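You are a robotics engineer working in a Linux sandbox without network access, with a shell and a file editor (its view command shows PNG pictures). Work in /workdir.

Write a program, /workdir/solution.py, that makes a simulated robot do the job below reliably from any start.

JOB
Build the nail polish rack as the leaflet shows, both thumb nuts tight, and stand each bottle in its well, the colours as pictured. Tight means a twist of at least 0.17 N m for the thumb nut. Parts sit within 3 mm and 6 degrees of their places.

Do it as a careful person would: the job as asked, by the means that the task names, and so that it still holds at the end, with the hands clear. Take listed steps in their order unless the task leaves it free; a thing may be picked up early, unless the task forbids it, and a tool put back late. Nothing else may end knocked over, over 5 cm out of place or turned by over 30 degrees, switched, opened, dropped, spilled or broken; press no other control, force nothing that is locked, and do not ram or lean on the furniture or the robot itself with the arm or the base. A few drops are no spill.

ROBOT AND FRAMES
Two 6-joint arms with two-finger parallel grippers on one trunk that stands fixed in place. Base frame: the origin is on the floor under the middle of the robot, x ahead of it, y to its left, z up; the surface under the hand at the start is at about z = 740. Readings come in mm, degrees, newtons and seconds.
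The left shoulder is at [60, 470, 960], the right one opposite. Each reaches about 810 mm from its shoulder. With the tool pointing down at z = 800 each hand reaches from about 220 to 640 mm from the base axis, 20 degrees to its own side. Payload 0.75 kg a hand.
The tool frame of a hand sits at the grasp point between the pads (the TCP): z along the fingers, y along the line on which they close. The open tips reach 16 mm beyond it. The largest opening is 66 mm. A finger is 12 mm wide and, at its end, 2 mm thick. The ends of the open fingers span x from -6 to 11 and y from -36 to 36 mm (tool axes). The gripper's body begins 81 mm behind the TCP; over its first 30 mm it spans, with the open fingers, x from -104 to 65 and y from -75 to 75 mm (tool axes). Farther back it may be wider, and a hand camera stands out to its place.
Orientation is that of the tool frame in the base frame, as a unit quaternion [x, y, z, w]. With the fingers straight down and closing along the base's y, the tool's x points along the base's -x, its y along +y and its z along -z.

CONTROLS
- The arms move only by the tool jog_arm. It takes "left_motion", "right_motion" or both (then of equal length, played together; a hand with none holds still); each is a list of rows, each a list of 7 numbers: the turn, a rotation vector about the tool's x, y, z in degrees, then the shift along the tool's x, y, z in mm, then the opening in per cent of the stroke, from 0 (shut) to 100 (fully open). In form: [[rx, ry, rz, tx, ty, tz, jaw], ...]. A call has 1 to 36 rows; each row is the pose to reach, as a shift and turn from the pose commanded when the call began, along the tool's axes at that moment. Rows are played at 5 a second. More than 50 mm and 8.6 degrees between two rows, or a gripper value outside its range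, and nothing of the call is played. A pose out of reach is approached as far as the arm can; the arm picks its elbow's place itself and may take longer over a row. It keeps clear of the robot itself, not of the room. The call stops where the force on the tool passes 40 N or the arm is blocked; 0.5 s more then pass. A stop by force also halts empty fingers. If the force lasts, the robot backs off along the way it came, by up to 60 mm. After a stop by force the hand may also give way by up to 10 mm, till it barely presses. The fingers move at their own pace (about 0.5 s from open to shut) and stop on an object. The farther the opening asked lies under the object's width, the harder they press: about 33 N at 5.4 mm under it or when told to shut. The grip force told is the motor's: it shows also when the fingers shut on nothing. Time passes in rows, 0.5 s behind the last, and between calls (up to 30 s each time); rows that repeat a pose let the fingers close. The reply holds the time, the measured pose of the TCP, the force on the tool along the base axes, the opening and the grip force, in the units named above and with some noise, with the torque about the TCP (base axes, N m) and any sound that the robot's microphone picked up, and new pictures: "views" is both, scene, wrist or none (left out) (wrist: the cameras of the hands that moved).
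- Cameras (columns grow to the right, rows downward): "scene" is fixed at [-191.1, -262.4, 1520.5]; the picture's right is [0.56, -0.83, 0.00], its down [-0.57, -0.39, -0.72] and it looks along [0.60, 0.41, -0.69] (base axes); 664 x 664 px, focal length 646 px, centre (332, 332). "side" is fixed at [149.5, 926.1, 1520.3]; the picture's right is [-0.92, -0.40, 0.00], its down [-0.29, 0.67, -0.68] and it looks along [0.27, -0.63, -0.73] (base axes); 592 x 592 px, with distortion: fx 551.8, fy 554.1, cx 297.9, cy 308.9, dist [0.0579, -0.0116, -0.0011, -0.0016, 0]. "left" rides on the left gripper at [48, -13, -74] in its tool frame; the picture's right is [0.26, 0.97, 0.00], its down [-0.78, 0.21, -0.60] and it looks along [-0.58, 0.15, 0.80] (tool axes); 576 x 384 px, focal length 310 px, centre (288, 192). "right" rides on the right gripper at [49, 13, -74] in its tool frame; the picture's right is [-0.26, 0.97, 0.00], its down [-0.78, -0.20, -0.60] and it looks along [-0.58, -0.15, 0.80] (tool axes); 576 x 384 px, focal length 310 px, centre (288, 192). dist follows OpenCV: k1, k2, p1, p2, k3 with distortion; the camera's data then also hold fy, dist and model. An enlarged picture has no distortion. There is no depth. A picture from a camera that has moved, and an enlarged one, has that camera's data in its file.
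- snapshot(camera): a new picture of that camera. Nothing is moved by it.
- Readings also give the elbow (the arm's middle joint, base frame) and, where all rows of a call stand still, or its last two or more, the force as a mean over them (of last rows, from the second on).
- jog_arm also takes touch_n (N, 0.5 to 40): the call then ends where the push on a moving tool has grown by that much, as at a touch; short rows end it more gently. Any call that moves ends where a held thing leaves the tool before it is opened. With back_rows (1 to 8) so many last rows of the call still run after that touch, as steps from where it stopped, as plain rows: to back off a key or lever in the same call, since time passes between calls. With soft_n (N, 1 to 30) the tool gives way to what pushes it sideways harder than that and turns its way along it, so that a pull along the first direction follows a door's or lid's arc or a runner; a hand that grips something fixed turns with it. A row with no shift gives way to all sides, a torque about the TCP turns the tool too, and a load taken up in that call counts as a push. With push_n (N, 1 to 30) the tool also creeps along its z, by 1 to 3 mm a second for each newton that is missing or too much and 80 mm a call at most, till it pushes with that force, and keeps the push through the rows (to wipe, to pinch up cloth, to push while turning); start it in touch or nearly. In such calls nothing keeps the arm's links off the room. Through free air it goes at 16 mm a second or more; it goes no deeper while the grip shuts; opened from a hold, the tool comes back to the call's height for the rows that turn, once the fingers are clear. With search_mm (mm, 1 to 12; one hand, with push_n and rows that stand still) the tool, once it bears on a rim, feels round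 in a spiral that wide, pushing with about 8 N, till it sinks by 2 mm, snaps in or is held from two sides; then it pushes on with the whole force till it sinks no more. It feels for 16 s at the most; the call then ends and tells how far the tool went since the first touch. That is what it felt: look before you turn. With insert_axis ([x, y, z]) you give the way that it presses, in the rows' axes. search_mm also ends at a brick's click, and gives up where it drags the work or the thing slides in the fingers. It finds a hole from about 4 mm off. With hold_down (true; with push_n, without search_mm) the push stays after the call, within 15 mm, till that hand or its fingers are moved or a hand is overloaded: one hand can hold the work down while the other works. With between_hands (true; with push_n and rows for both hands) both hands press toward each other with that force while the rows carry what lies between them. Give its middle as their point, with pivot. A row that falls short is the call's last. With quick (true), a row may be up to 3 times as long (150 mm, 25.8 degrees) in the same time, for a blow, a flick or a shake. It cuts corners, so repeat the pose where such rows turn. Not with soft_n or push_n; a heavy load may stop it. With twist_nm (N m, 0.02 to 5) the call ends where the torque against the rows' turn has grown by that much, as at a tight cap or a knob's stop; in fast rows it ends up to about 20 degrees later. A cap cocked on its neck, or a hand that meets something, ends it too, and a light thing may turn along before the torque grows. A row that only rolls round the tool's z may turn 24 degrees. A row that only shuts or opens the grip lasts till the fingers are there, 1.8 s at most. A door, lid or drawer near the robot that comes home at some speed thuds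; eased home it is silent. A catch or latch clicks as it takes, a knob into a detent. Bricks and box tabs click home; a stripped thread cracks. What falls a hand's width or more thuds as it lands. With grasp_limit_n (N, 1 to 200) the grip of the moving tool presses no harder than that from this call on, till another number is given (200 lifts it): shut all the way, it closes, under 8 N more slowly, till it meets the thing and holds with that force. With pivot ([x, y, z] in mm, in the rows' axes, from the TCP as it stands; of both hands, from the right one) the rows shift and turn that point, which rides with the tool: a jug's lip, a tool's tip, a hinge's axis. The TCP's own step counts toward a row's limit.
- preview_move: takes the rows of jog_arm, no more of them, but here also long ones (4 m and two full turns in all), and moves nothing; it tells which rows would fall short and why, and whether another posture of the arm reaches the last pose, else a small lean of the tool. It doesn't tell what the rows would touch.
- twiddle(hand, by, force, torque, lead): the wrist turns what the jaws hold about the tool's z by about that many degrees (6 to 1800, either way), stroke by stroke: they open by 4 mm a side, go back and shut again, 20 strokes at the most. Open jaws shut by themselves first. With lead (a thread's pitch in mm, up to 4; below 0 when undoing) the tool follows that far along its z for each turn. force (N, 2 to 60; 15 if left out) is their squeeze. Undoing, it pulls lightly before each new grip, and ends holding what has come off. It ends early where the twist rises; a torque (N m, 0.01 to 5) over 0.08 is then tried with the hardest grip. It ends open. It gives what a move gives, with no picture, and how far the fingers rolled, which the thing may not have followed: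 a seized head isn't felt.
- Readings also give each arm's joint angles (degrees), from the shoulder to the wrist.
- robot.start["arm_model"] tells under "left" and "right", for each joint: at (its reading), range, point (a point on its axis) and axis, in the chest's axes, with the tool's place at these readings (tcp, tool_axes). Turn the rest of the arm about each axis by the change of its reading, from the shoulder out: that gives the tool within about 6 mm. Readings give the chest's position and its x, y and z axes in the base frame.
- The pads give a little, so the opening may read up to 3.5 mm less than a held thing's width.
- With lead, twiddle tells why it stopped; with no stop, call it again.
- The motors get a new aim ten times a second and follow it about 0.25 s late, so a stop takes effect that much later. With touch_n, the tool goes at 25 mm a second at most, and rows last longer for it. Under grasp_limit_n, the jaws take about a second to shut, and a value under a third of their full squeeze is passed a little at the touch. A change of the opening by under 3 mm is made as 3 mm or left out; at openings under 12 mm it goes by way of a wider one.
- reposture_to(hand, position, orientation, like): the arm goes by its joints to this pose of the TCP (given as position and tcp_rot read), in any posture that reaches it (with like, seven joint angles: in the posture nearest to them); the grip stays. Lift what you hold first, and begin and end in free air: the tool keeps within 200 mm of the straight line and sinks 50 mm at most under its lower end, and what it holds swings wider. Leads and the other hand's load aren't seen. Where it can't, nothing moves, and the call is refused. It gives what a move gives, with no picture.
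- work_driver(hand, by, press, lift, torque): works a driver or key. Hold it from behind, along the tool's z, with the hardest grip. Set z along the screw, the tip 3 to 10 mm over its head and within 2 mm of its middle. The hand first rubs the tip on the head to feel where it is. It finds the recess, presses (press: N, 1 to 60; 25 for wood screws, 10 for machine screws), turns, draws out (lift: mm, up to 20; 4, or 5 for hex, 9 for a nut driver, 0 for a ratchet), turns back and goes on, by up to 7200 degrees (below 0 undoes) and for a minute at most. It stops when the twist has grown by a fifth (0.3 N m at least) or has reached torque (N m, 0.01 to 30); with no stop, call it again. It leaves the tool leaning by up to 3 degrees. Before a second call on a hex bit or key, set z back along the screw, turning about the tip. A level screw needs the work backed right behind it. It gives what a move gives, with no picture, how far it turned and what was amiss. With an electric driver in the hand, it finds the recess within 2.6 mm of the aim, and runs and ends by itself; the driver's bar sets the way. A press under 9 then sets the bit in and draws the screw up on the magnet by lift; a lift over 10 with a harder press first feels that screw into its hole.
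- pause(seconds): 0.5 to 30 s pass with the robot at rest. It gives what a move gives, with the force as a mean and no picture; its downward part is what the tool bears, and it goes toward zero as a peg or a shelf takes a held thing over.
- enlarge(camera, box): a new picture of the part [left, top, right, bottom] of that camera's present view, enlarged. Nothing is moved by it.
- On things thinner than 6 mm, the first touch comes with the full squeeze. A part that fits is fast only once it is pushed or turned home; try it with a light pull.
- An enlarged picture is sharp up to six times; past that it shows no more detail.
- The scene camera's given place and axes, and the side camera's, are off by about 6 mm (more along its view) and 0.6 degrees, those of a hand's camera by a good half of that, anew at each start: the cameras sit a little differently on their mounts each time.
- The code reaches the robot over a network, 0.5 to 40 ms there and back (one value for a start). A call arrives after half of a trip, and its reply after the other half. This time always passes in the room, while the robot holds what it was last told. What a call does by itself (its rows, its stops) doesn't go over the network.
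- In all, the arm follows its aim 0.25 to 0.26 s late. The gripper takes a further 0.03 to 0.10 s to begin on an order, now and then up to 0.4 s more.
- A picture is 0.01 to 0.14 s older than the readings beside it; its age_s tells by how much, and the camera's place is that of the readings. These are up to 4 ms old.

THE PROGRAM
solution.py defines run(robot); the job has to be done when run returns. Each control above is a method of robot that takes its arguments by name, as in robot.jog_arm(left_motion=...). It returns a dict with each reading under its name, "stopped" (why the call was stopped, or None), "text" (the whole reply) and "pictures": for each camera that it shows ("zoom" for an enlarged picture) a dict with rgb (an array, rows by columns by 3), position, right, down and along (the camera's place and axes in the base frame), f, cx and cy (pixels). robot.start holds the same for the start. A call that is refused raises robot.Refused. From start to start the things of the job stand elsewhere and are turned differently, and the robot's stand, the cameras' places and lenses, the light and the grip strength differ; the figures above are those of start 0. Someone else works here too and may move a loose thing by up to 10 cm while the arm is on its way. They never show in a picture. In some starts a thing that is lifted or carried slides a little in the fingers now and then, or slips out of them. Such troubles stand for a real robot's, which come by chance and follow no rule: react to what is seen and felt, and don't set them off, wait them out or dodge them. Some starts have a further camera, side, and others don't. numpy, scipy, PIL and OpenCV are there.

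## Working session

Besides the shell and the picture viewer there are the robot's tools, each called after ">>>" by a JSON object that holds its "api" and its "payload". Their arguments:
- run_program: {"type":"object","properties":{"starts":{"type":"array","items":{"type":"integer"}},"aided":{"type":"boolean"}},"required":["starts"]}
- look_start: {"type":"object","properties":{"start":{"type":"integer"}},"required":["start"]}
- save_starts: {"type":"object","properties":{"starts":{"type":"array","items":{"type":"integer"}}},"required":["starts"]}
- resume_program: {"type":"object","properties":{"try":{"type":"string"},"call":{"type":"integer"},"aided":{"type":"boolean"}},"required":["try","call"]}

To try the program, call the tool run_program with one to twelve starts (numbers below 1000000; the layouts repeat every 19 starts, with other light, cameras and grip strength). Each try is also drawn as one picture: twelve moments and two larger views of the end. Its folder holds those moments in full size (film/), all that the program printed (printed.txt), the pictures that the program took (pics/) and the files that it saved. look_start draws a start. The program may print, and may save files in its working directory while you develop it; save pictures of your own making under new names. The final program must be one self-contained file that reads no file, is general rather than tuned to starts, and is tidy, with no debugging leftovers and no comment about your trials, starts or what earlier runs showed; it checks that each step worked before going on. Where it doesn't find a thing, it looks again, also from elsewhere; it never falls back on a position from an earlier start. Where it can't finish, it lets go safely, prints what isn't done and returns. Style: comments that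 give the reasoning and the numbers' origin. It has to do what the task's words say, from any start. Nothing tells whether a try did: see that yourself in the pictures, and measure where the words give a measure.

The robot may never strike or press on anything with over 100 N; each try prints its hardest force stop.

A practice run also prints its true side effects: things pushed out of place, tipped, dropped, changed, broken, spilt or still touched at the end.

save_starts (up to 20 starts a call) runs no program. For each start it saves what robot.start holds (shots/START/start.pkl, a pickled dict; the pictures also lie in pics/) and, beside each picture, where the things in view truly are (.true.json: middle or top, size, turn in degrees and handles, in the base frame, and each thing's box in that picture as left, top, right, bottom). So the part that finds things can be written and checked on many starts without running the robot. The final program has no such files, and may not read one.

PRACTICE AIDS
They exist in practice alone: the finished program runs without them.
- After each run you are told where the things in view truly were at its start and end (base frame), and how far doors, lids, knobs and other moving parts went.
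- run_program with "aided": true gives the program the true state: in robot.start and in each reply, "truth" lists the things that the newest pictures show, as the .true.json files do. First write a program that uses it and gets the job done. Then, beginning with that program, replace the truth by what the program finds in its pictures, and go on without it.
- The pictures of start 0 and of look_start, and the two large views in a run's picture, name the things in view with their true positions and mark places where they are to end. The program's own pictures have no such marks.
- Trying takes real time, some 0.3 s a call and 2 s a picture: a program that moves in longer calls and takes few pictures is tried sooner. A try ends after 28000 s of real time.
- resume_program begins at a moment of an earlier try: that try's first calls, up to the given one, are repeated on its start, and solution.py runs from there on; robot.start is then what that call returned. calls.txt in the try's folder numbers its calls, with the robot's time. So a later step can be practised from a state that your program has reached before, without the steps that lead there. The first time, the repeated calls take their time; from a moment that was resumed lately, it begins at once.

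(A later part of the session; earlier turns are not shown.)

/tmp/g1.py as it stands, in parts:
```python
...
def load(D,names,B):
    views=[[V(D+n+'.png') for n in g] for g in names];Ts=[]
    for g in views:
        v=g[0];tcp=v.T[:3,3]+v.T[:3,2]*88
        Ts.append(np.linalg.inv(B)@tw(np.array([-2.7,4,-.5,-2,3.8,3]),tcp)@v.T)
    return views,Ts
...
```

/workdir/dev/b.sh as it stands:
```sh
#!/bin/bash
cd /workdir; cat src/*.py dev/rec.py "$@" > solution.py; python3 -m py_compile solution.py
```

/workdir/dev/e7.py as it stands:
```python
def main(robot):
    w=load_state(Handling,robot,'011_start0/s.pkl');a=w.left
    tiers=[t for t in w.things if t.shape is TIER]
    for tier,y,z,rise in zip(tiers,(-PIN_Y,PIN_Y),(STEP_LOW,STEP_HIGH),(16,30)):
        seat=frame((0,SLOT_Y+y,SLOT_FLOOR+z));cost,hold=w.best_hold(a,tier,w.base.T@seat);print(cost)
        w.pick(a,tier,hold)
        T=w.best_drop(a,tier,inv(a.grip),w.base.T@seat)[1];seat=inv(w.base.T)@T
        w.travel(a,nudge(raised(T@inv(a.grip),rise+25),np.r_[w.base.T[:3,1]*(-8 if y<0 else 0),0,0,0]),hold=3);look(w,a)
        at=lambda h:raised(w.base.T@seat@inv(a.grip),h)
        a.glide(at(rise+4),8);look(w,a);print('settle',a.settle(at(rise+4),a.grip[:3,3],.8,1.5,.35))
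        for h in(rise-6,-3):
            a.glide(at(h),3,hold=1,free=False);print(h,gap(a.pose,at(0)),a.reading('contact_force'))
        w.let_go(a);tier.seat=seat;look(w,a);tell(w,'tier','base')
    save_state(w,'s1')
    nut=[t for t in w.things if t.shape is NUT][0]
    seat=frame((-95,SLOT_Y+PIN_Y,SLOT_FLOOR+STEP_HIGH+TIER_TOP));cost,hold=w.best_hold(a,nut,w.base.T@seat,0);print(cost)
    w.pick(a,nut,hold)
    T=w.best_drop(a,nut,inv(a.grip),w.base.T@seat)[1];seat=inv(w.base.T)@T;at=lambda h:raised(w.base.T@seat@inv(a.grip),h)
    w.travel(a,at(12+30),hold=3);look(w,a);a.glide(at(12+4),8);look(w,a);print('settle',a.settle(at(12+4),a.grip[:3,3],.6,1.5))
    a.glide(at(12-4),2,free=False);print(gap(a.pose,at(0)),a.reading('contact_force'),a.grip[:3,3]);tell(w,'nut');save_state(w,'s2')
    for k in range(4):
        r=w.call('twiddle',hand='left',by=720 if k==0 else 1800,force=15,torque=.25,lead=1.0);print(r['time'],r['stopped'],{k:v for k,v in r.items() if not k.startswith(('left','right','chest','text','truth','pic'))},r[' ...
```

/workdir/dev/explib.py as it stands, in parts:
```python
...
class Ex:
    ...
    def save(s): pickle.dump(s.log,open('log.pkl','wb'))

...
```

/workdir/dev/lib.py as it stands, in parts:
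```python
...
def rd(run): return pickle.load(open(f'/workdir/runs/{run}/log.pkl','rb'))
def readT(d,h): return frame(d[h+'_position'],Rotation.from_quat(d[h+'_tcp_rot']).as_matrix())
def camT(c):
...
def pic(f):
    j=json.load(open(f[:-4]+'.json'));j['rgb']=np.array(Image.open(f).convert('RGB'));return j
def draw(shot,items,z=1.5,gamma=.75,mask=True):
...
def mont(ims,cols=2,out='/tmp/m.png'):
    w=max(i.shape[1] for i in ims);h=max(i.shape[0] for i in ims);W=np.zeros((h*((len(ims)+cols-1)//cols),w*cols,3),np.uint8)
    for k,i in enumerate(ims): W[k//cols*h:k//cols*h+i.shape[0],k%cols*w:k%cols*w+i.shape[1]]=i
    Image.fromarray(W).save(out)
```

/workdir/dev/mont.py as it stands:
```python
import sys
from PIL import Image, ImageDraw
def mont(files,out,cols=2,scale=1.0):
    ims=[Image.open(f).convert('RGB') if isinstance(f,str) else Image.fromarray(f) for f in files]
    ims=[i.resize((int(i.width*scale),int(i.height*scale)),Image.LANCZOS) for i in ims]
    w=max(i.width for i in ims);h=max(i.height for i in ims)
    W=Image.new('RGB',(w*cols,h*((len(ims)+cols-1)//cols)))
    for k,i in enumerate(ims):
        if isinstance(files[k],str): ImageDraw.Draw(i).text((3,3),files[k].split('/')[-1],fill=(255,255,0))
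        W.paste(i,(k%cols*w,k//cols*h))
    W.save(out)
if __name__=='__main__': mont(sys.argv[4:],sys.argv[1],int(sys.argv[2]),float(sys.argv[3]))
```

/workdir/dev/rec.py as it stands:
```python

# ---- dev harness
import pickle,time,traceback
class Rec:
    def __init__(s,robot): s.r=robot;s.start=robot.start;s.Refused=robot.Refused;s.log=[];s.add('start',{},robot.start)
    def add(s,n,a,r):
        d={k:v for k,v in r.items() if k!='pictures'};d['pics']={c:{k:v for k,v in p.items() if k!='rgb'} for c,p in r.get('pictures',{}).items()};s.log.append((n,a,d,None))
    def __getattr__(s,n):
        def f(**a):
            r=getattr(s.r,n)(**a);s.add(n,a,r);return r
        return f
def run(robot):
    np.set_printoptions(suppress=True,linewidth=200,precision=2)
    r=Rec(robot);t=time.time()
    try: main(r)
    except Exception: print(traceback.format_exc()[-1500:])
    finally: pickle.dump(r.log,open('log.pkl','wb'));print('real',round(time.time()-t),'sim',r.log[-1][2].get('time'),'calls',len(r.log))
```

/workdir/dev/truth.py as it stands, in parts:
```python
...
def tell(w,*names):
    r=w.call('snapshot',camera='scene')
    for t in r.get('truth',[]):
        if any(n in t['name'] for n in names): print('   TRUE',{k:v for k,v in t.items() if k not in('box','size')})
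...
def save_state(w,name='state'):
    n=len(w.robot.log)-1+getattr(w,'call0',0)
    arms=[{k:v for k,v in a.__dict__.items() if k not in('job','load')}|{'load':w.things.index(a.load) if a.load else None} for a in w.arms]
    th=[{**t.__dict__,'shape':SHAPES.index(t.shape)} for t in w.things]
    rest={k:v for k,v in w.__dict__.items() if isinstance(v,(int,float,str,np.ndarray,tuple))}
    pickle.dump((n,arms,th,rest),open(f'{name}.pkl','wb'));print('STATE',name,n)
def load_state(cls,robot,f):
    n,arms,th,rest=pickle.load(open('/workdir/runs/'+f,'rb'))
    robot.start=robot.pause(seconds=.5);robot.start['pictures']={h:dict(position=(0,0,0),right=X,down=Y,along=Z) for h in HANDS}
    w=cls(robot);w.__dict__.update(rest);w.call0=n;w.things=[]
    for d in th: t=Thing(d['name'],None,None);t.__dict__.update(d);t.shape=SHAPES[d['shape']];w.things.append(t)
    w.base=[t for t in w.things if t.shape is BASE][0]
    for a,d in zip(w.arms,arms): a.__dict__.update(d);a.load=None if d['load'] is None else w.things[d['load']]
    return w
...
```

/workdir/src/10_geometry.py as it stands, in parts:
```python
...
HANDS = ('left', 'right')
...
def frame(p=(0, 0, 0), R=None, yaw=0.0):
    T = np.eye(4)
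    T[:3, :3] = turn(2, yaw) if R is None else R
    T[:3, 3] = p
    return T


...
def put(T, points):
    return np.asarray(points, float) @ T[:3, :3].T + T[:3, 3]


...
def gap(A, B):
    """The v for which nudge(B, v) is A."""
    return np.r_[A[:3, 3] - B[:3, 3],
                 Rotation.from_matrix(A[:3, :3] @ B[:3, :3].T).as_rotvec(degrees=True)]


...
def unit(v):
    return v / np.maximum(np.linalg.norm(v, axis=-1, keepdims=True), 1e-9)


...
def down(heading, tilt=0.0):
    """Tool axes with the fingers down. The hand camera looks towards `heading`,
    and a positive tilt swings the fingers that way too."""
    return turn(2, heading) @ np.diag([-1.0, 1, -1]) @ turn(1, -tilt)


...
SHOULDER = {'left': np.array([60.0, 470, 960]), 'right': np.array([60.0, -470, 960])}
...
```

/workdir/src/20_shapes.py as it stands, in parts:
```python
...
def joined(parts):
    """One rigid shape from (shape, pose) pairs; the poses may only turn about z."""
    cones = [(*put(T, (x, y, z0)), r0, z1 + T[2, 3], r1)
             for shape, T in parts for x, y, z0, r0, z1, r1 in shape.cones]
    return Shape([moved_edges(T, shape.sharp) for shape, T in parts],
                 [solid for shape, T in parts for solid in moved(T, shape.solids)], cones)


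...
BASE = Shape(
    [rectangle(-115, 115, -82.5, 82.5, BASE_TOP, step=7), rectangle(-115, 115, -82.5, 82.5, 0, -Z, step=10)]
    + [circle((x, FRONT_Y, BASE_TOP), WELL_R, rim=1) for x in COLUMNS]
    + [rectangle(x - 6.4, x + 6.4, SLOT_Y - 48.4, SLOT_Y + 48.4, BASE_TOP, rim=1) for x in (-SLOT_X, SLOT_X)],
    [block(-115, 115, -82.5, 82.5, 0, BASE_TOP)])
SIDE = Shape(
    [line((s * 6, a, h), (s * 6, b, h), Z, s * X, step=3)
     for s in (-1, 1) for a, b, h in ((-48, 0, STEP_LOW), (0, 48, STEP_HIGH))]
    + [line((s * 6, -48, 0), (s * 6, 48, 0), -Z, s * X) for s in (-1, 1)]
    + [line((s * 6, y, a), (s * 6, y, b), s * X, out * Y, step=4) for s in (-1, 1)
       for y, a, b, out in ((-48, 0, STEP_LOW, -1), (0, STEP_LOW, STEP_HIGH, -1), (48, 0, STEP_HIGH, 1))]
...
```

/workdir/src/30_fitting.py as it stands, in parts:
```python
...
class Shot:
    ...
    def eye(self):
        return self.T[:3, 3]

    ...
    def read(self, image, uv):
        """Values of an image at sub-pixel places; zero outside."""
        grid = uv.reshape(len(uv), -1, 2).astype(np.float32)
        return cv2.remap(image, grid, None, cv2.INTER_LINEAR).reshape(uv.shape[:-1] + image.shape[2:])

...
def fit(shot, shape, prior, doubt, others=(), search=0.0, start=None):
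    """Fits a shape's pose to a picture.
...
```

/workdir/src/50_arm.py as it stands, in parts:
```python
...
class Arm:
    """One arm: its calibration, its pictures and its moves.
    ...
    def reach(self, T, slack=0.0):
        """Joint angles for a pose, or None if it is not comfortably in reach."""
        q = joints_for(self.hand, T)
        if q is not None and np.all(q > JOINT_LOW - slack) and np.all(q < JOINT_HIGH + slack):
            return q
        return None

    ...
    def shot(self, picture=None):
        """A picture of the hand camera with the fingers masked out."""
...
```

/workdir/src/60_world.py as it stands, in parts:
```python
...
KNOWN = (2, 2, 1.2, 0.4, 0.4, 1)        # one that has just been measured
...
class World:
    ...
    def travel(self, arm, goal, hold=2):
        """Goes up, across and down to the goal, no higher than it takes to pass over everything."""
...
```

```bash
cd /workdir; python3 dev/lay.py; cp /tmp/m.png /tmp/lay.png; ls runs/012_start0 runs/012_start0/pics; cat runs/012_start0/printed.txt | cut -c1-260; python3 -c "
import json;print(json.dumps(json.load(open('shots/0/pics/000_scene.true.json')))[:2500])"
```

```text
runs/012_start0:
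calls.txt
d001.jpg
d002.jpg
d003.jpg
d004.jpg
d005.jpg
d006.jpg
d007.jpg
d008.jpg
d009.jpg
d010.jpg
d011.jpg
d012.jpg
d013.jpg
d014.jpg
d015.jpg
d016.jpg
d017.jpg
film
film.png
log.pkl
pics
printed.txt
s1.pkl
s2.pkl
solution.py

runs/012_start0/pics:
074_scene.json
074_scene.png
078_left.json
078_left.png
086_left.json
086_left.png
088_left.json
088_left.png
102_left.json
102_left.png
103_scene.json
103_scene.png
105_left.json
105_left.png
113_left.json
113_left.png
115_left.json
115_left.png
122_left.json
122_left.png
123_scene.json
123_scene.png
125_left.json
125_left.png
136_left.json
136_left.png
138_left.json
138_left.png
146_scene.json
146_scene.png
149_scene.json
149_scene.png
151_scene.json
151_scene.png
153_scene.json
153_scene.png
155_scene.json
155_scene.png
4.932400124188472
   fit 0.81 110 [ 0.75 -4.5   0.95  0.12 -0.22  0.24]
   pic 1
opening 43.6 [ 0.73 -0.49  1.03 -0.14 -0.11 -0.23]
   fit 0.73 96 [ 1.13  0.05 -0.2   0.08 -1.05  0.03]
   pic 2
   fit 0.84 76 [ 0.95 -0.61  0.34 -0.15 -0.84  0.04]
   pic 3
   fit 0.71 94 [-0.05  0.06  0.04 -0.04 -0.02  0.02]
   pic 4
   fit 0.81 72 [-0.04 -0.01  0.01 -0.15 -0.28 -0.09]
   pic 5
settle 0.29069898415052897
10 [ 1.67 -1.69 16.25 -0.65 -0.44 -0.14] [-0.3, -0.5, 6.9]
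-3 [ 3.06 -2.81 16.19 -1.22 -1.01 -0.28] [-1.9, 4.8, 19.1]
   fit 0.48 157 [ 0.37 -0.07 -0.32 -0.43 -0.01 -0.6 ]
   pic 6
   TRUE {'name': 'rack base', 'centre': [346.0, 21.0, 751.0], 'yaw': 7.0, 'tilt': 0, 'foot_top_z': [740.0, 762.0]}
   TRUE {'name': 'rack tier', 'centre': [348.0, 8.0, 813.0], 'yaw': 6.0, 'tilt': 39, 'foot_top_z': [792.0, 834.0]}
   TRUE {'name': 'rack tier', 'centre': [461.0, 505.0, 749.0], 'yaw': -166.0, 'tilt': 0, 'foot_top_z': [740.0, 758.0]}
4.866164007456807
   fit 0.76 100 [-0.16 -4.99  0.91  0.09 -0.17 -0.22]
   pic 7
opening 43.6 [ 0.05 -0.22  0.1   0.15  0.09  0.22]
   fit 0.73 96 [ 0.72 -0.06 -0.33  0.26 -0.82  0.05]
   pic 8
   fit 0.36 34 [-0.49  0.14  0.17 -0.13  0.01 -0.39]
   pic 9
   fit 0.8 105 [ 0.08 -0.08 -0.09  0.32  0.15 -0.02]
   pic 10
   fit 0.3 26 [-0.93 -0.42 -0.05 -0.02  0.02  0.14]
   pic 11
settle 0.4948040408367307
24 [ 0.4  -0.02 24.33  0.07 -0.08  0.14] [1.1, -0.8, 1.6]
-3 [ 1.44 -0.21  0.67 -0.03 -0.33  0.13] [0.9, 2.2, 11.5]
   fit 0.5 153 [ 0.5   0.75 -0.47  0.51  0.44 -0.27]
   pic 12
   TRUE {'name': 'rack base', 'centre': [346.0, 21.0, 751.0], 'yaw': 7.0, 'tilt': 0, 'foot_top_z': [740.0, 762.0]}
   TRUE {'name': 'rack tier', 'centre': [348.0, 8.0, 813.0], 'yaw': 7.0, 'tilt': 39, 'foot_top_z': [792.0, 834.0]}
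   TRUE {'name': 'rack tier', 'centre': [342.0, 65.0, 847.0], 'yaw': -174.0, 'tilt': 0, 'foot_top_z': [838.0, 856.0]}
STATE s1 99
53.82735605996891
   fit 0.84 48 [-5.81 -3.33 -1.35 -0.04 -0.06 -0.  ]
   pic 13
opening 23.8 [ 0.32 -0.62 -0.37  0.06 -0.17  0.07]
   fit 0.38 17 [ 0.47 -0.47 -4.97 -0.14 -2.15 -0.01]
   pic 14
   fit 0.74 246 [-0.39  0.13 -0.14 -0.31  0.47  0.1 ]
   pic 15
   fit 0.39 17 [ 0.78 -0.68 -5.66 -0.09 -2.86 -0.01]
   pic 16
   fit 0.63 184 [ 0.11 -0.04 -0.06 -0.11  0.07  0.07]
   pic 17
settle 0.4471505433665866
[ 0.71 -0.56  9.59  0.05 -0.21 -0.11] [0.0, -0.6, 10.9] [ 1.37  0.03 19.88]
   TRUE {'name': 'thumb nut', 'centre': [248.0, 52.0, 873.0], 'yaw': 108.0, 'tilt': 0, 'foot_top_z': [867.0, 880.0]}
   TRUE {'name': 'thumb nut', 'centre': [350.0, 159.0, 746.0], 'yaw': 74.0, 'tilt': 0, 'foot_top_z': [740.0, 753.0]}
STATE s2 119
254.1 the grip shut on nothing {'stopped': 'the grip shut on nothing', 'time': 254.1, 'fingers rolled': 150.0, 'strokes': 2} ing: 66.1
right_gripper_force: 0.0
right_joint angles: [-14.6, -15.6, 0.0, 111.5, -0.1, 83.4, 0.3]
right_elbow: [37.0, -464.0, 1265.1]
chest position: [-0.2, 0.1, 959.9]
chest axes: [[1.0, 0.0, 0.0], [0.0, 1.0, 0.0], [0.0, 0.0, 1.0]]
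fingers rolled: 150.0
strokes: 2
stopped: the grip shut on nothing
[ 2.43 -4.86 17.11  0.63 -0.53 29.03] 0.0
   TRUE {'name': 'rack base', 'centre': [346.0, 21.0, 751.0], 'yaw': 7.0, 'tilt': 0, 'foot_top_z': [740.0, 762.0]}
   TRUE {'name': 'thumb nut', 'centre': [241.0, 44.0, 865.0], 'yaw': -29.0, 'tilt': 27, 'foot_top_z': [852.0, 878.0]}
   TRUE {'name': 'thumb nut', 'centre': [350.0, 159.0, 746.0], 'yaw': 74.0, 'tilt': 0, 'foot_top_z': [740.0, 753.0]}
256.2 the jaws are shut, and hold nothing {'stopped': 'the jaws are shut, and hold nothing', 'time': 256.2, 'fingers rolled': 0.0, 'strokes': 0} 
right_gripper_force: 0.1
right_joint angles: [-14.6, -15.6, 0.0, 111.5, -0.1, 83.4, 0.3]
right_elbow: [37.0, -464.0, 1265.1]
chest position: [-0.2, 0.1, 959.9]
chest axes: [[1.0, 0.0, 0.0], [0.0, 1.0, 0.0], [0.0, 0.0, 1.0]]
fingers rolled: 0.0
strokes: 0
stopped: the jaws are shut, and hold nothing
[ 2.38 -4.92 16.94  0.65 -0.54 29.01] 0.0
   TRUE {'name': 'rack base', 'centre': [346.0, 21.0, 751.0], 'yaw': 7.0, 'tilt': 0, 'foot_top_z': [740.0, 762.0]}
   TRUE {'name': 'thumb nut', 'centre': [241.0, 44.0, 865.0], 'yaw': -29.0, 'tilt': 27, 'foot_top_z': [852.0, 878.0]}
   TRUE {'name': 'thumb nut', 'centre': [350.0, 159.0, 746.0], 'yaw': 74.0, 'tilt': 0, 'foot_top_z': [740.0, 753.0]}
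258.3 the jaws are shut, and hold nothing {'stopped': 'the jaws are shut, and hold nothing', 'time': 258.3, 'fingers rolled': 0.0, 'strokes': 0} 
right_gripper_force: 0.0
right_joint angles: [-14.6, -15.6, 0.0, 111.5, -0.1, 83.4, 0.3]
right_elbow: [37.0, -464.0, 1265.1]
chest position: [-0.2, 0.1, 959.9]
chest axes: [[1.0, 0.0, 0.0], [0.0, 1.0, 0.0], [0.0, 0.0, 1.0]]
fingers rolled: 0.0
strokes: 0
stopped: the jaws are shut, and hold nothing
[ 2.5  -5.   16.96  0.66 -0.55 29.02] 0.0
   TRUE {'name': 'rack base', 'centre': [346.0, 21.0, 751.0], 'yaw': 7.0, 'tilt': 0, 'foot_top_z': [740.0, 762.0]}
   TRUE {'name': 'thumb nut', 'centre': [241.0, 44.0, 865.0], 'yaw': -29.0, 'tilt': 27, 'foot_top_z': [852.0, 878.0]}
   TRUE {'name': 'thumb nut', 'centre': [350.0, 159.0, 746.0], 'yaw': 74.0, 'tilt': 0, 'foot_top_z': [740.0, 753.0]}
260.4 the jaws are shut, and hold nothing {'stopped': 'the jaws are shut, and hold nothing', 'time': 260.4, 'fingers rolled': 0.0, 'strokes': 0} 
right_gripper_force: 0.0
right_joint angles: [-14.6, -15.6, 0.0, 111.5, -0.1, 83.4, 0.3]
right_elbow: [37.0, -464.0, 1265.1]
chest position: [-0.2, 0.1, 959.9]
chest axes: [[1.0, 0.0, 0.0], [0.0, 1.0, 0.0], [0.0, 0.0, 1.0]]
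fingers rolled: 0.0
strokes: 0
stopped: the jaws are shut, and hold nothing
[ 2.5  -4.96 16.94  0.68 -0.56 29.01] 0.0
   TRUE {'name': 'rack base', 'centre': [346.0, 21.0, 751.0], 'yaw': 7.0, 'tilt': 0, 'foot_top_z': [740.0, 762.0]}
   TRUE {'name': 'thumb nut', 'centre': [242.0, 44.0, 865.0], 'yaw': -29.0, 'tilt': 27, 'foot_top_z': [852.0, 878.0]}
   TRUE {'name': 'thumb nut', 'centre': [350.0, 159.0, 746.0], 'yaw': 74.0, 'tilt': 0, 'foot_top_z': [740.0, 753.0]}
real 329 sim None calls 71
{"time_s": 0.0, "things": [{"name": "rack base", "centre": [346.0, 21.0, 751.0], "size": [230.0, 165.0, 22.0], "yaw": 7.0, "tilt": 0, "foot_top_z": [740.0, 762.0], "box": [292, 352, 457, 509]}, {"name": "stepped rack side", "centre": [362.0, 339.0, 804.0], "size": [12.0, 96.0, 117.0], "yaw": -107.0, "tilt": 0, "foot_top_z": [746.0, 863.0], "box": [194, 275, 248, 344]}, {"name": "rack tier", "centre": [432.0, 644.0, 749.0], "size": [220.0, 44.0, 18.0], "yaw": 16.0, "tilt": 0, "foot_top_z": [740.0, 758.0], "box": [88, 216, 167, 291]}, {"name": "stepped rack side", "centre": [342.0, 276.0, 804.0], "size": [12.0, 96.0, 117.0], "yaw": -107.0, "tilt": 0, "foot_top_z": [746.0, 863.0], "box": [215, 296, 271, 368]}, {"name": "rack tier", "centre": [461.0, 505.0, 749.0], "size": [220.0, 44.0, 18.0], "yaw": -166.0, "tilt": 0, "foot_top_z": [740.0, 758.0], "box": [151, 231, 229, 311]}, {"name": "red nail polish", "centre": [475.0, -173.0, 779.0], "size": [29.0, 29.0, 78.0], "yaw": -106.0, "tilt": 0, "foot_top_z": [740.0, 818.0], "box": [524, 392, 551, 437]}, {"name": "pink nail polish", "centre": [378.0, -121.0, 779.0], "size": [29.0, 29.0, 78.0], "yaw": 0.0, "tilt": 0, "foot_top_z": [740.0, 818.0], "box": [464, 421, 488, 466]}, {"name": "white nail polish", "centre": [237.0, 217.0, 779.0], "size":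 [29.0, 29.0, 78.0], "yaw": 38.0, "tilt": 0, "foot_top_z": [740.0, 818.0], "box": [218, 379, 240, 423]}, {"name": "orange nail polish", "centre": [336.0, -194.0, 779.0], "size": [29.0, 29.0, 78.0], "yaw": 9.0, "tilt": 0, "foot_top_z": [740.0, 818.0], "box": [499, 468, 527, 514]}, {"name": "yellow nail polish", "centre": [431.0, -241.0, 779.0], "size": [29.0, 29.0, 78.0], "yaw": 22.0, "tilt": 0, "foot_top_z": [740.0, 818.0], "box": [557, 435, 588, 481]}, {"name": "green nail polish", "centre": [595.0, -163.0, 779.0], "size": [29.0, 29.0, 78.0], "yaw": 95.0, "tilt": 0, "foot_top_z": [740.0, 818.0], "box": [547, 341, 573, 384]}, {"name": "blue nail polish", "centre": [458.0, -118.0, 779.0], "size": [29.0, 29.0, 78.0], "yaw": 22.0, "tilt": 0, "foot_top_z": [740.0, 818.0], "box": [486, 383, 509, 428]}, {"name": "purple nail polish", "centre": [538.0, -57.0, 779.0], "size": [29.0, 29.0, 78.0], "yaw": 121.0, "tilt": 0, "foot_top_z": [740.0, 818.0], "box": [472, 335, 494, 378]}, {"name": "black nail polish", "centre": [587.0, 47.0, 779.0], "size": [29.0, 29.0, 78.0], "yaw": -43.0, "tilt": 0, "foot_top_z": [740.0, 818.0], "box": [430, 311, 443, 335]}, {"name": "thumb nut", "centre": 
```

View /tmp/lay.png

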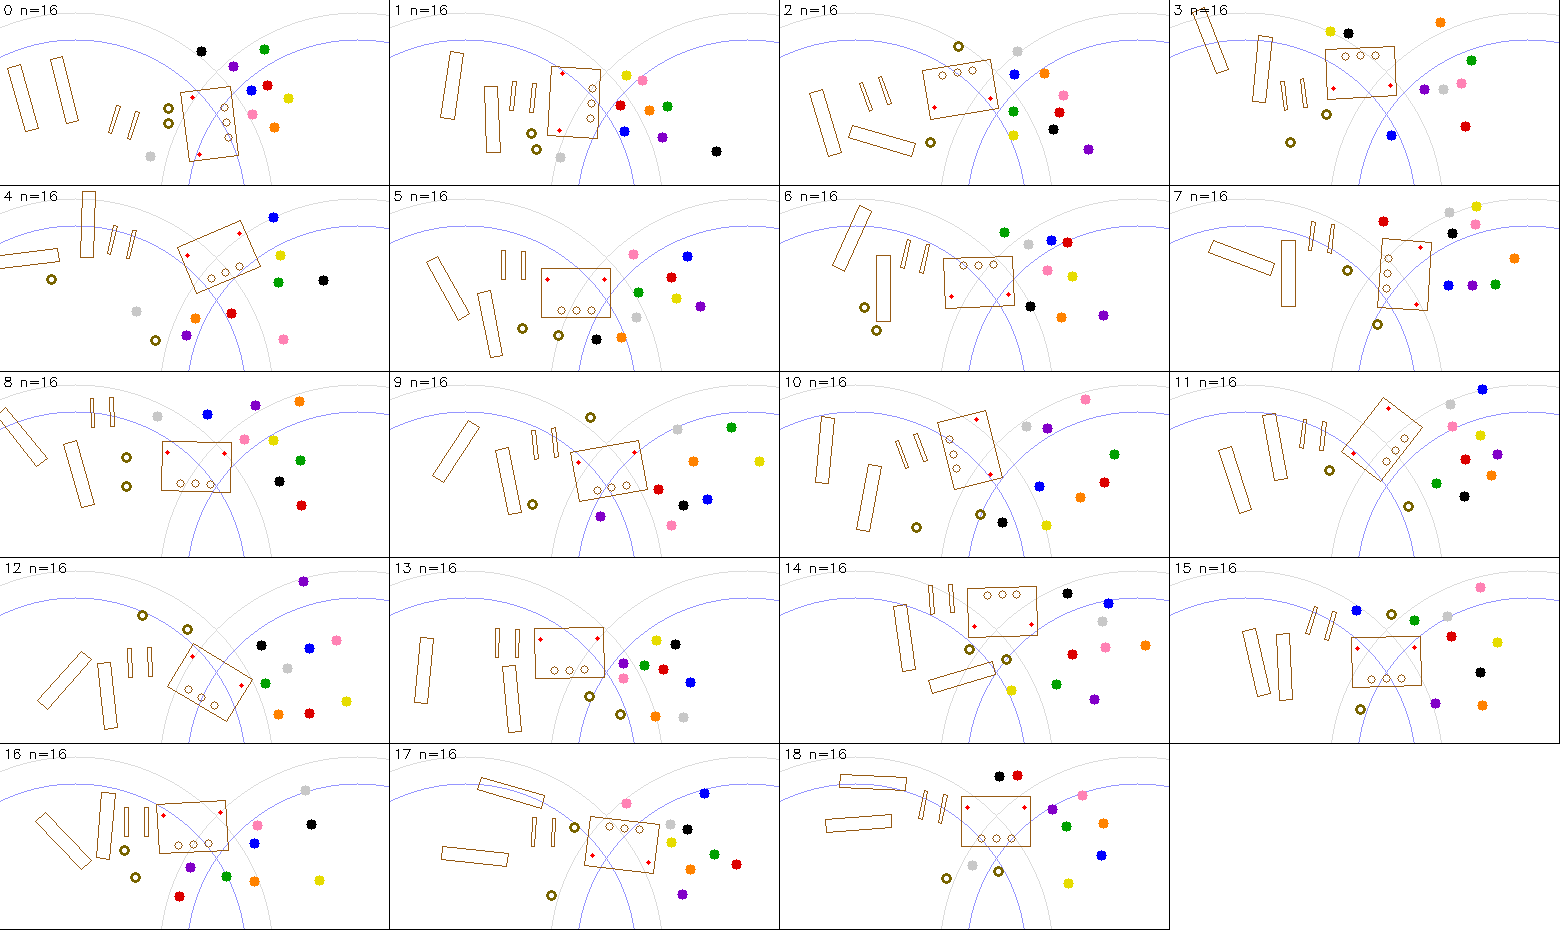

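View /workdir/start0/pics/000_scene.png

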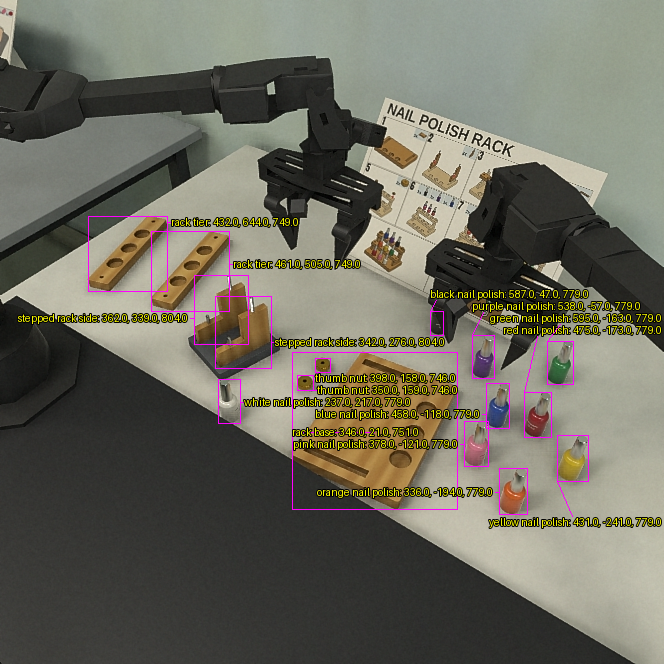

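```bash
cd /workdir; python3 dev/mont.py /tmp/m.png 2 1 runs/012_start0/d003.jpg runs/012_start0/d005.jpg runs/012_start0/d004.jpg runs/012_start0/d011.jpg
```

```text
(no output)
```

View /tmp/m.png

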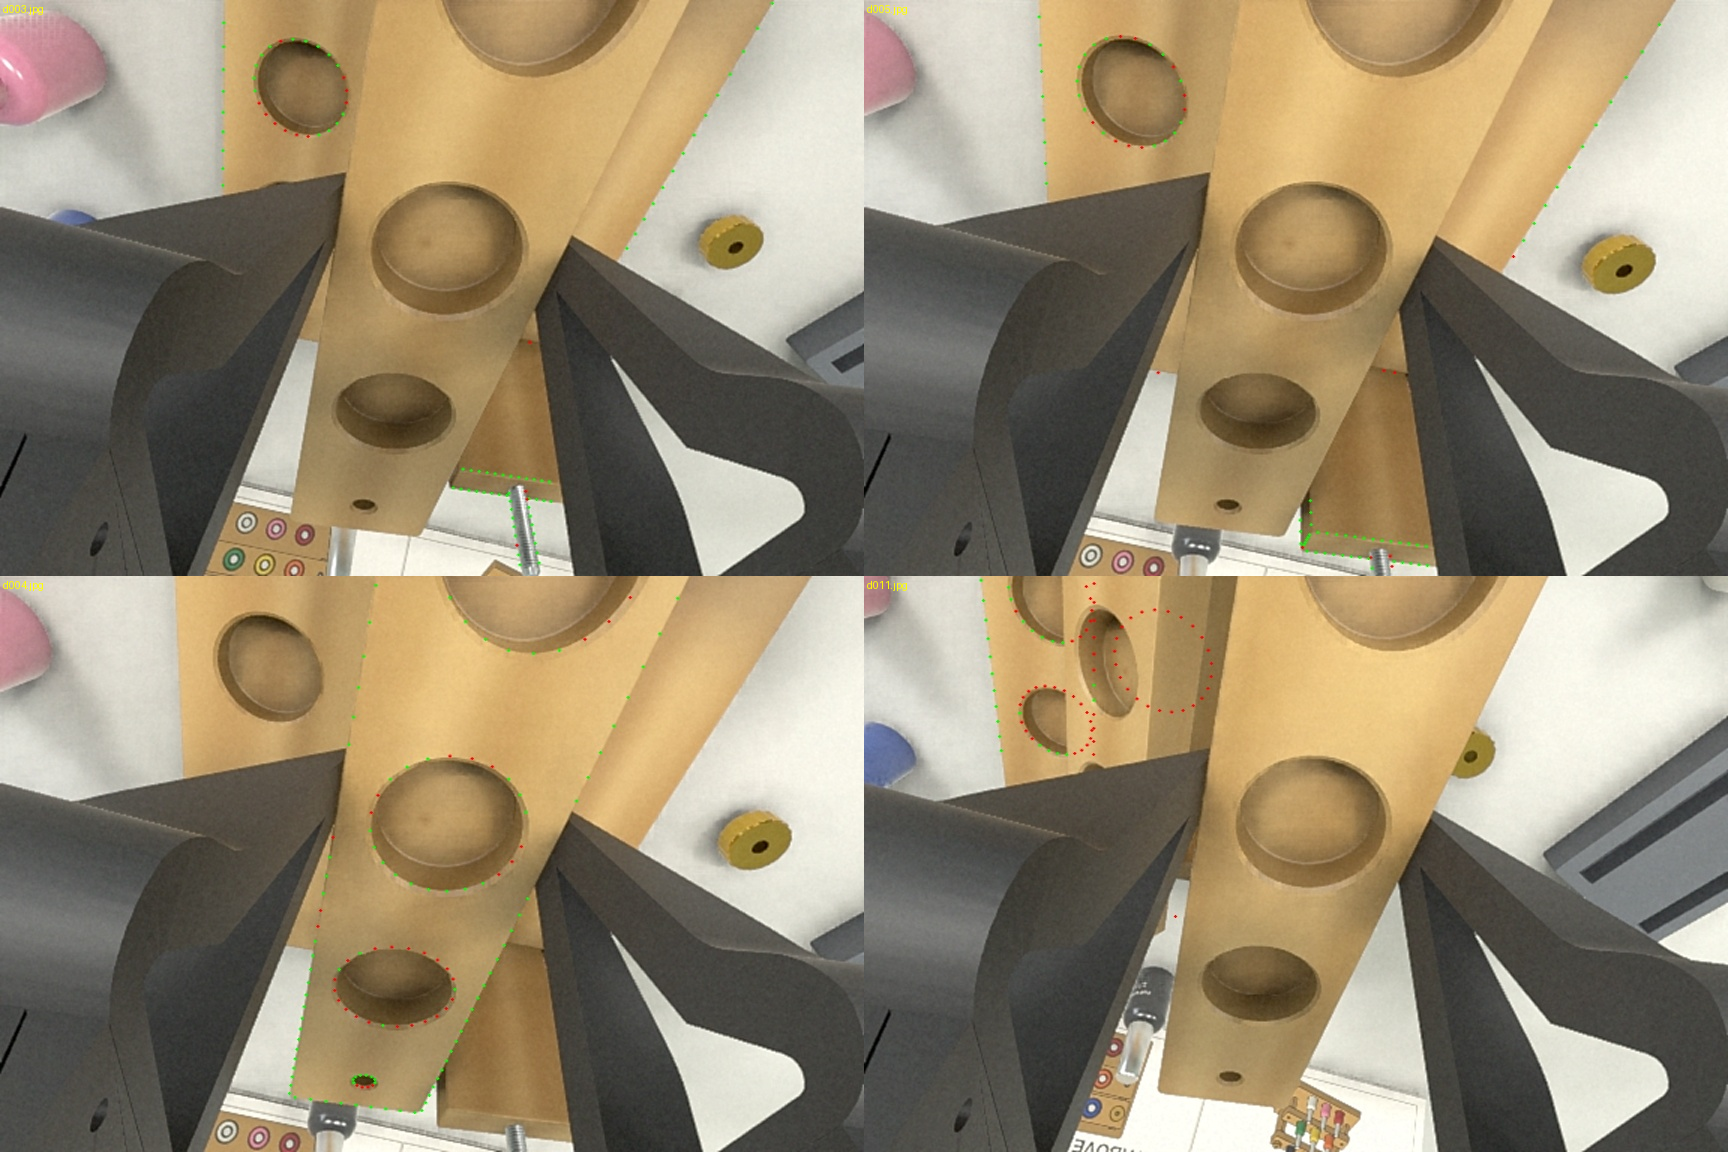

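```bash
cd /workdir; python3 - <<'E'
from PIL import Image
import numpy as np
ims=[]
for f,box in (('136_left',(200,70,400,270)),('138_left',(200,70,400,270)),('125_left',(200,60,400,260))):
    im=Image.open(f'runs/012_start0/pics/{f}.png').convert('RGB').crop(box).resize((600,600),Image.BICUBIC)
    ims.append(((np.array(im)/255.)**.7*255).astype(np.uint8))
Image.fromarray(np.hstack(ims)).save('/tmp/m.png')
E
```

```text
(no output)
```

View /tmp/m.png

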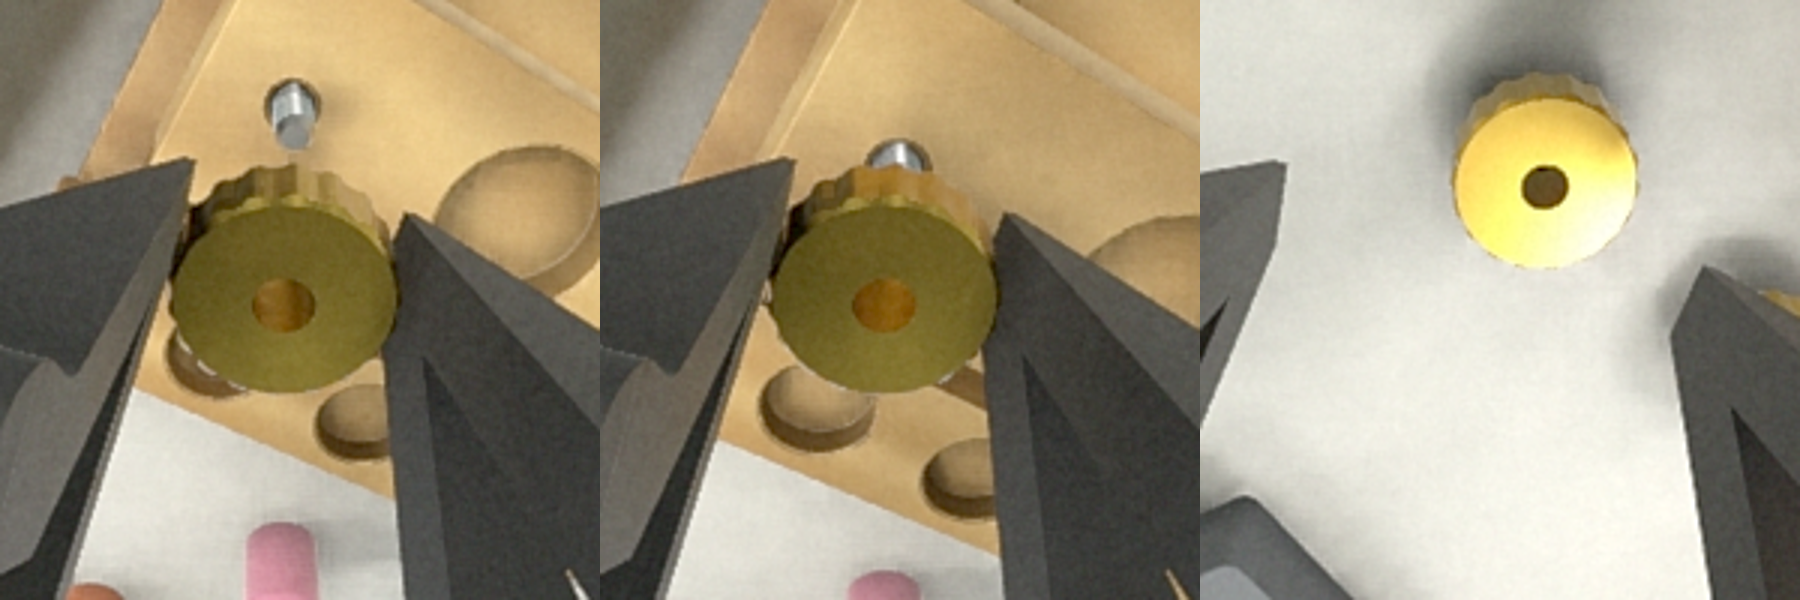

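```bash
cd /workdir; cat >> dev/lib.py <<'E'
def shots_of(run,state,cam='left'):
    n,arms,th,rest=pickle.load(open('/workdir/runs/'+state,'rb'));A=arms[HANDS.index(cam)]
    log=rd(run);files=sorted(glob.glob(f'/workdir/runs/{run}/pics/*_{cam}.png'));out=[]
    ent=[];last=None
    for nme,a,d,_ in log:
        if cam+'_position' in d: last=d
        if nme=='snapshot' and a['camera']==cam: ent.append(last)
    for f,d in zip(files[-len(ent):],ent):
        arm=Arm.__new__(Arm);arm.hand=cam;arm.offsets=A['offsets'];arm.mount=A['mount'];arm.job=type('J',(),{'last':d})
        s=arm.shot(pic(f));s.file=f;out.append(s)
    return out,th
E
cat > dev/g1.py <<'E'
def main(robot):
    w=load_state(Handling,robot,'011_start0/s.pkl');a=w.left;a.jaw=66
    B=w.base.T
    for x in(-95,95):
      for yy,zz in((-2.5,60),(45.5,115)):
        p=put(B,(x,yy,zz))
        az=math.degrees(math.atan2(*(p-SHOULDER['left'])[1::-1]))
        for hd,tilt in((0,0),(75,0),(-75,0),(140,0)):
            R=down(az+hd,tilt);T=frame((0,0,0),R);cam=T@a.mount;d=unit(cam[:3,2]-.15*cam[:3,1])
            dist=(900-p[2]+74)/-d[2];T=frame(p-d*dist-cam[:3,3],R)
            if a.reach(T) is None: print('skip');continue
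            w.travel(a,T,hold=3);a.shot()
    save_state(w,'s')
E
dev/b.sh dev/truth.py dev/g1.py
```

```text
(no output)
```

>>> {"api": "resume_program", "payload": {"try": "011_start0", "call": 57, "aided": true}}

```text
start 0: the program ran to its end; ended at 201 s after 34 calls; force stops 0; side effects: none; picture: runs/013_start0/film.png
truly, at the start (base frame, mm): rack base middle [346.0, 21.0, 751.0], turned 7.0 degrees; stepped rack side middle [362.0, 339.0, 804.0], turned -107.0 degrees; rack tier middle [432.0, 644.0, 749.0], turned 16.0 degrees; stepped rack side middle [342.0, 276.0, 804.0], turned -107.0 degrees; rack tier middle [461.0, 505.0, 749.0], turned -166.0 degrees; red nail polish middle [475.0, -173.0, 779.0], turned -106.0 degrees; pink nail polish middle [378.0, -121.0, 779.0], turned 0.0 degrees; white nail polish middle [237.0, 217.0, 779.0], turned 38.0 degrees; orange nail polish middle [336.0, -194.0, 779.0], turned 9.0 degrees; yellow nail polish middle [431.0, -241.0, 779.0], turned 22.0 degrees; green nail polish middle [595.0, -163.0, 779.0], turned 95.0 degrees; blue nail polish middle [458.0, -118.0, 779.0], turned 22.0 degrees; purple nail polish middle [538.0, -57.0, 779.0], turned 121.0 degrees; black nail polish middle [587.0, 47.0, 779.0], turned -43.0 degrees; thumb nut middle [398.0, 158.0, 746.0], turned 147.0 degrees; thumb nut middle [350.0, 159.0, 746.0], turned 74.0 degrees
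truly, at the end (base frame, mm): rack base middle [346.0, 21.0, 751.0], turned 7.0 degrees; stepped rack side middle [438.0, 53.0, 808.0], turned 6.0 degrees; rack tier middle [432.0, 644.0, 749.0], turned 16.0 degrees; stepped rack side middle [249.0, 31.0, 808.0], turned 6.0 degrees; rack tier middle [461.0, 505.0, 749.0], turned -166.0 degrees; red nail polish middle [475.0, -173.0, 779.0], turned -106.0 degrees; pink nail polish middle [378.0, -121.0, 779.0], turned 0.0 degrees; white nail polish middle [237.0, 217.0, 779.0], turned 38.0 degrees; orange nail polish middle [336.0, -194.0, 779.0], turned 9.0 degrees; yellow nail polish middle [431.0, -241.0, 779.0], turned 22.0 degrees; green nail polish middle [595.0, -163.0, 779.0], turned 95.0 degrees; blue nail polish middle [458.0, -118.0, 779.0], turned 22.0 degrees; purple nail polish middle [538.0, -57.0, 779.0], turned 121.0 degrees; black nail polish middle [587.0, 47.0, 779.0], turned -43.0 degrees; thumb nut middle [398.0, 158.0, 746.0], turned 147.0 degrees; thumb nut middle [350.0, 159.0, 746.0], turned 74.0 degrees
skip
STATE s 91
real 88 sim None calls 35
```

```bash
cd /workdir; cat > /tmp/a.py <<'E'
exec(open('/workdir/dev/lib.py').read())
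S,th=shots_of('013_start0','013_start0/s.pkl')
B=[t['T'] for t in th if t['shape']==0][0];seats=[t['seat'] for t in th if t['seat'] is not None]
R=joined([(BASE,np.eye(4))]+[(SIDE,s) for s in seats]);ims=[]
for s in S:
    f=fit(s,R,B,KNOWN,(),search=4);print(round(f.share,2),f.count,gap(f.T,B));ims.append(draw(s,[(R,f.T)],z=1.5))
mont([ims[i] for i in(0,1,3,4,8,12)],2)
E
python3 /tmp/a.py
```

```text
0.88 317 [ 0.08 -0.37 -0.28 -0.28 -0.21 -0.23]
0.87 421 [ 0.26 -0.13 -0.28 -0.43 -0.36 -0.28]
0.8 212 [-0.59  0.59 -0.16 -0.23 -0.6   0.18]
0.86 291 [-0.23  0.21 -0.9  -0.76 -0.21 -0.18]
0.8 333 [ 0.21 -0.36 -0.49 -0.26 -0.18 -0.14]
0.89 372 [ 0.73 -0.13  0.15 -0.56 -0.4  -0.24]
0.77 219 [-0.36  0.29 -0.48 -0.18 -0.7   0.03]
0.89 132 [ 0.53 -0.04  0.09 -0.71 -0.39 -0.24]
0.86 216 [ 0.42 -1.03  0.82 -0.47 -0.06 -0.45]
0.86 196 [ 0.59 -1.65  1.1  -0.9  -0.04  0.04]
0.78 268 [ 0.47 -1.7  -0.13 -0.12 -0.8  -0.24]
0.83 204 [ 0.53 -1.74  0.78 -0.11  0.17 -0.04]
0.86 165 [ 0.92 -1.46  1.51 -0.86 -0.17 -0.18]
0.73 254 [ 0.38 -1.39 -0.46 -0.07 -0.58 -0.25]
0.76 147 [ 1.45 -0.71 -0.43 -0.63 -0.61  0.11]
```

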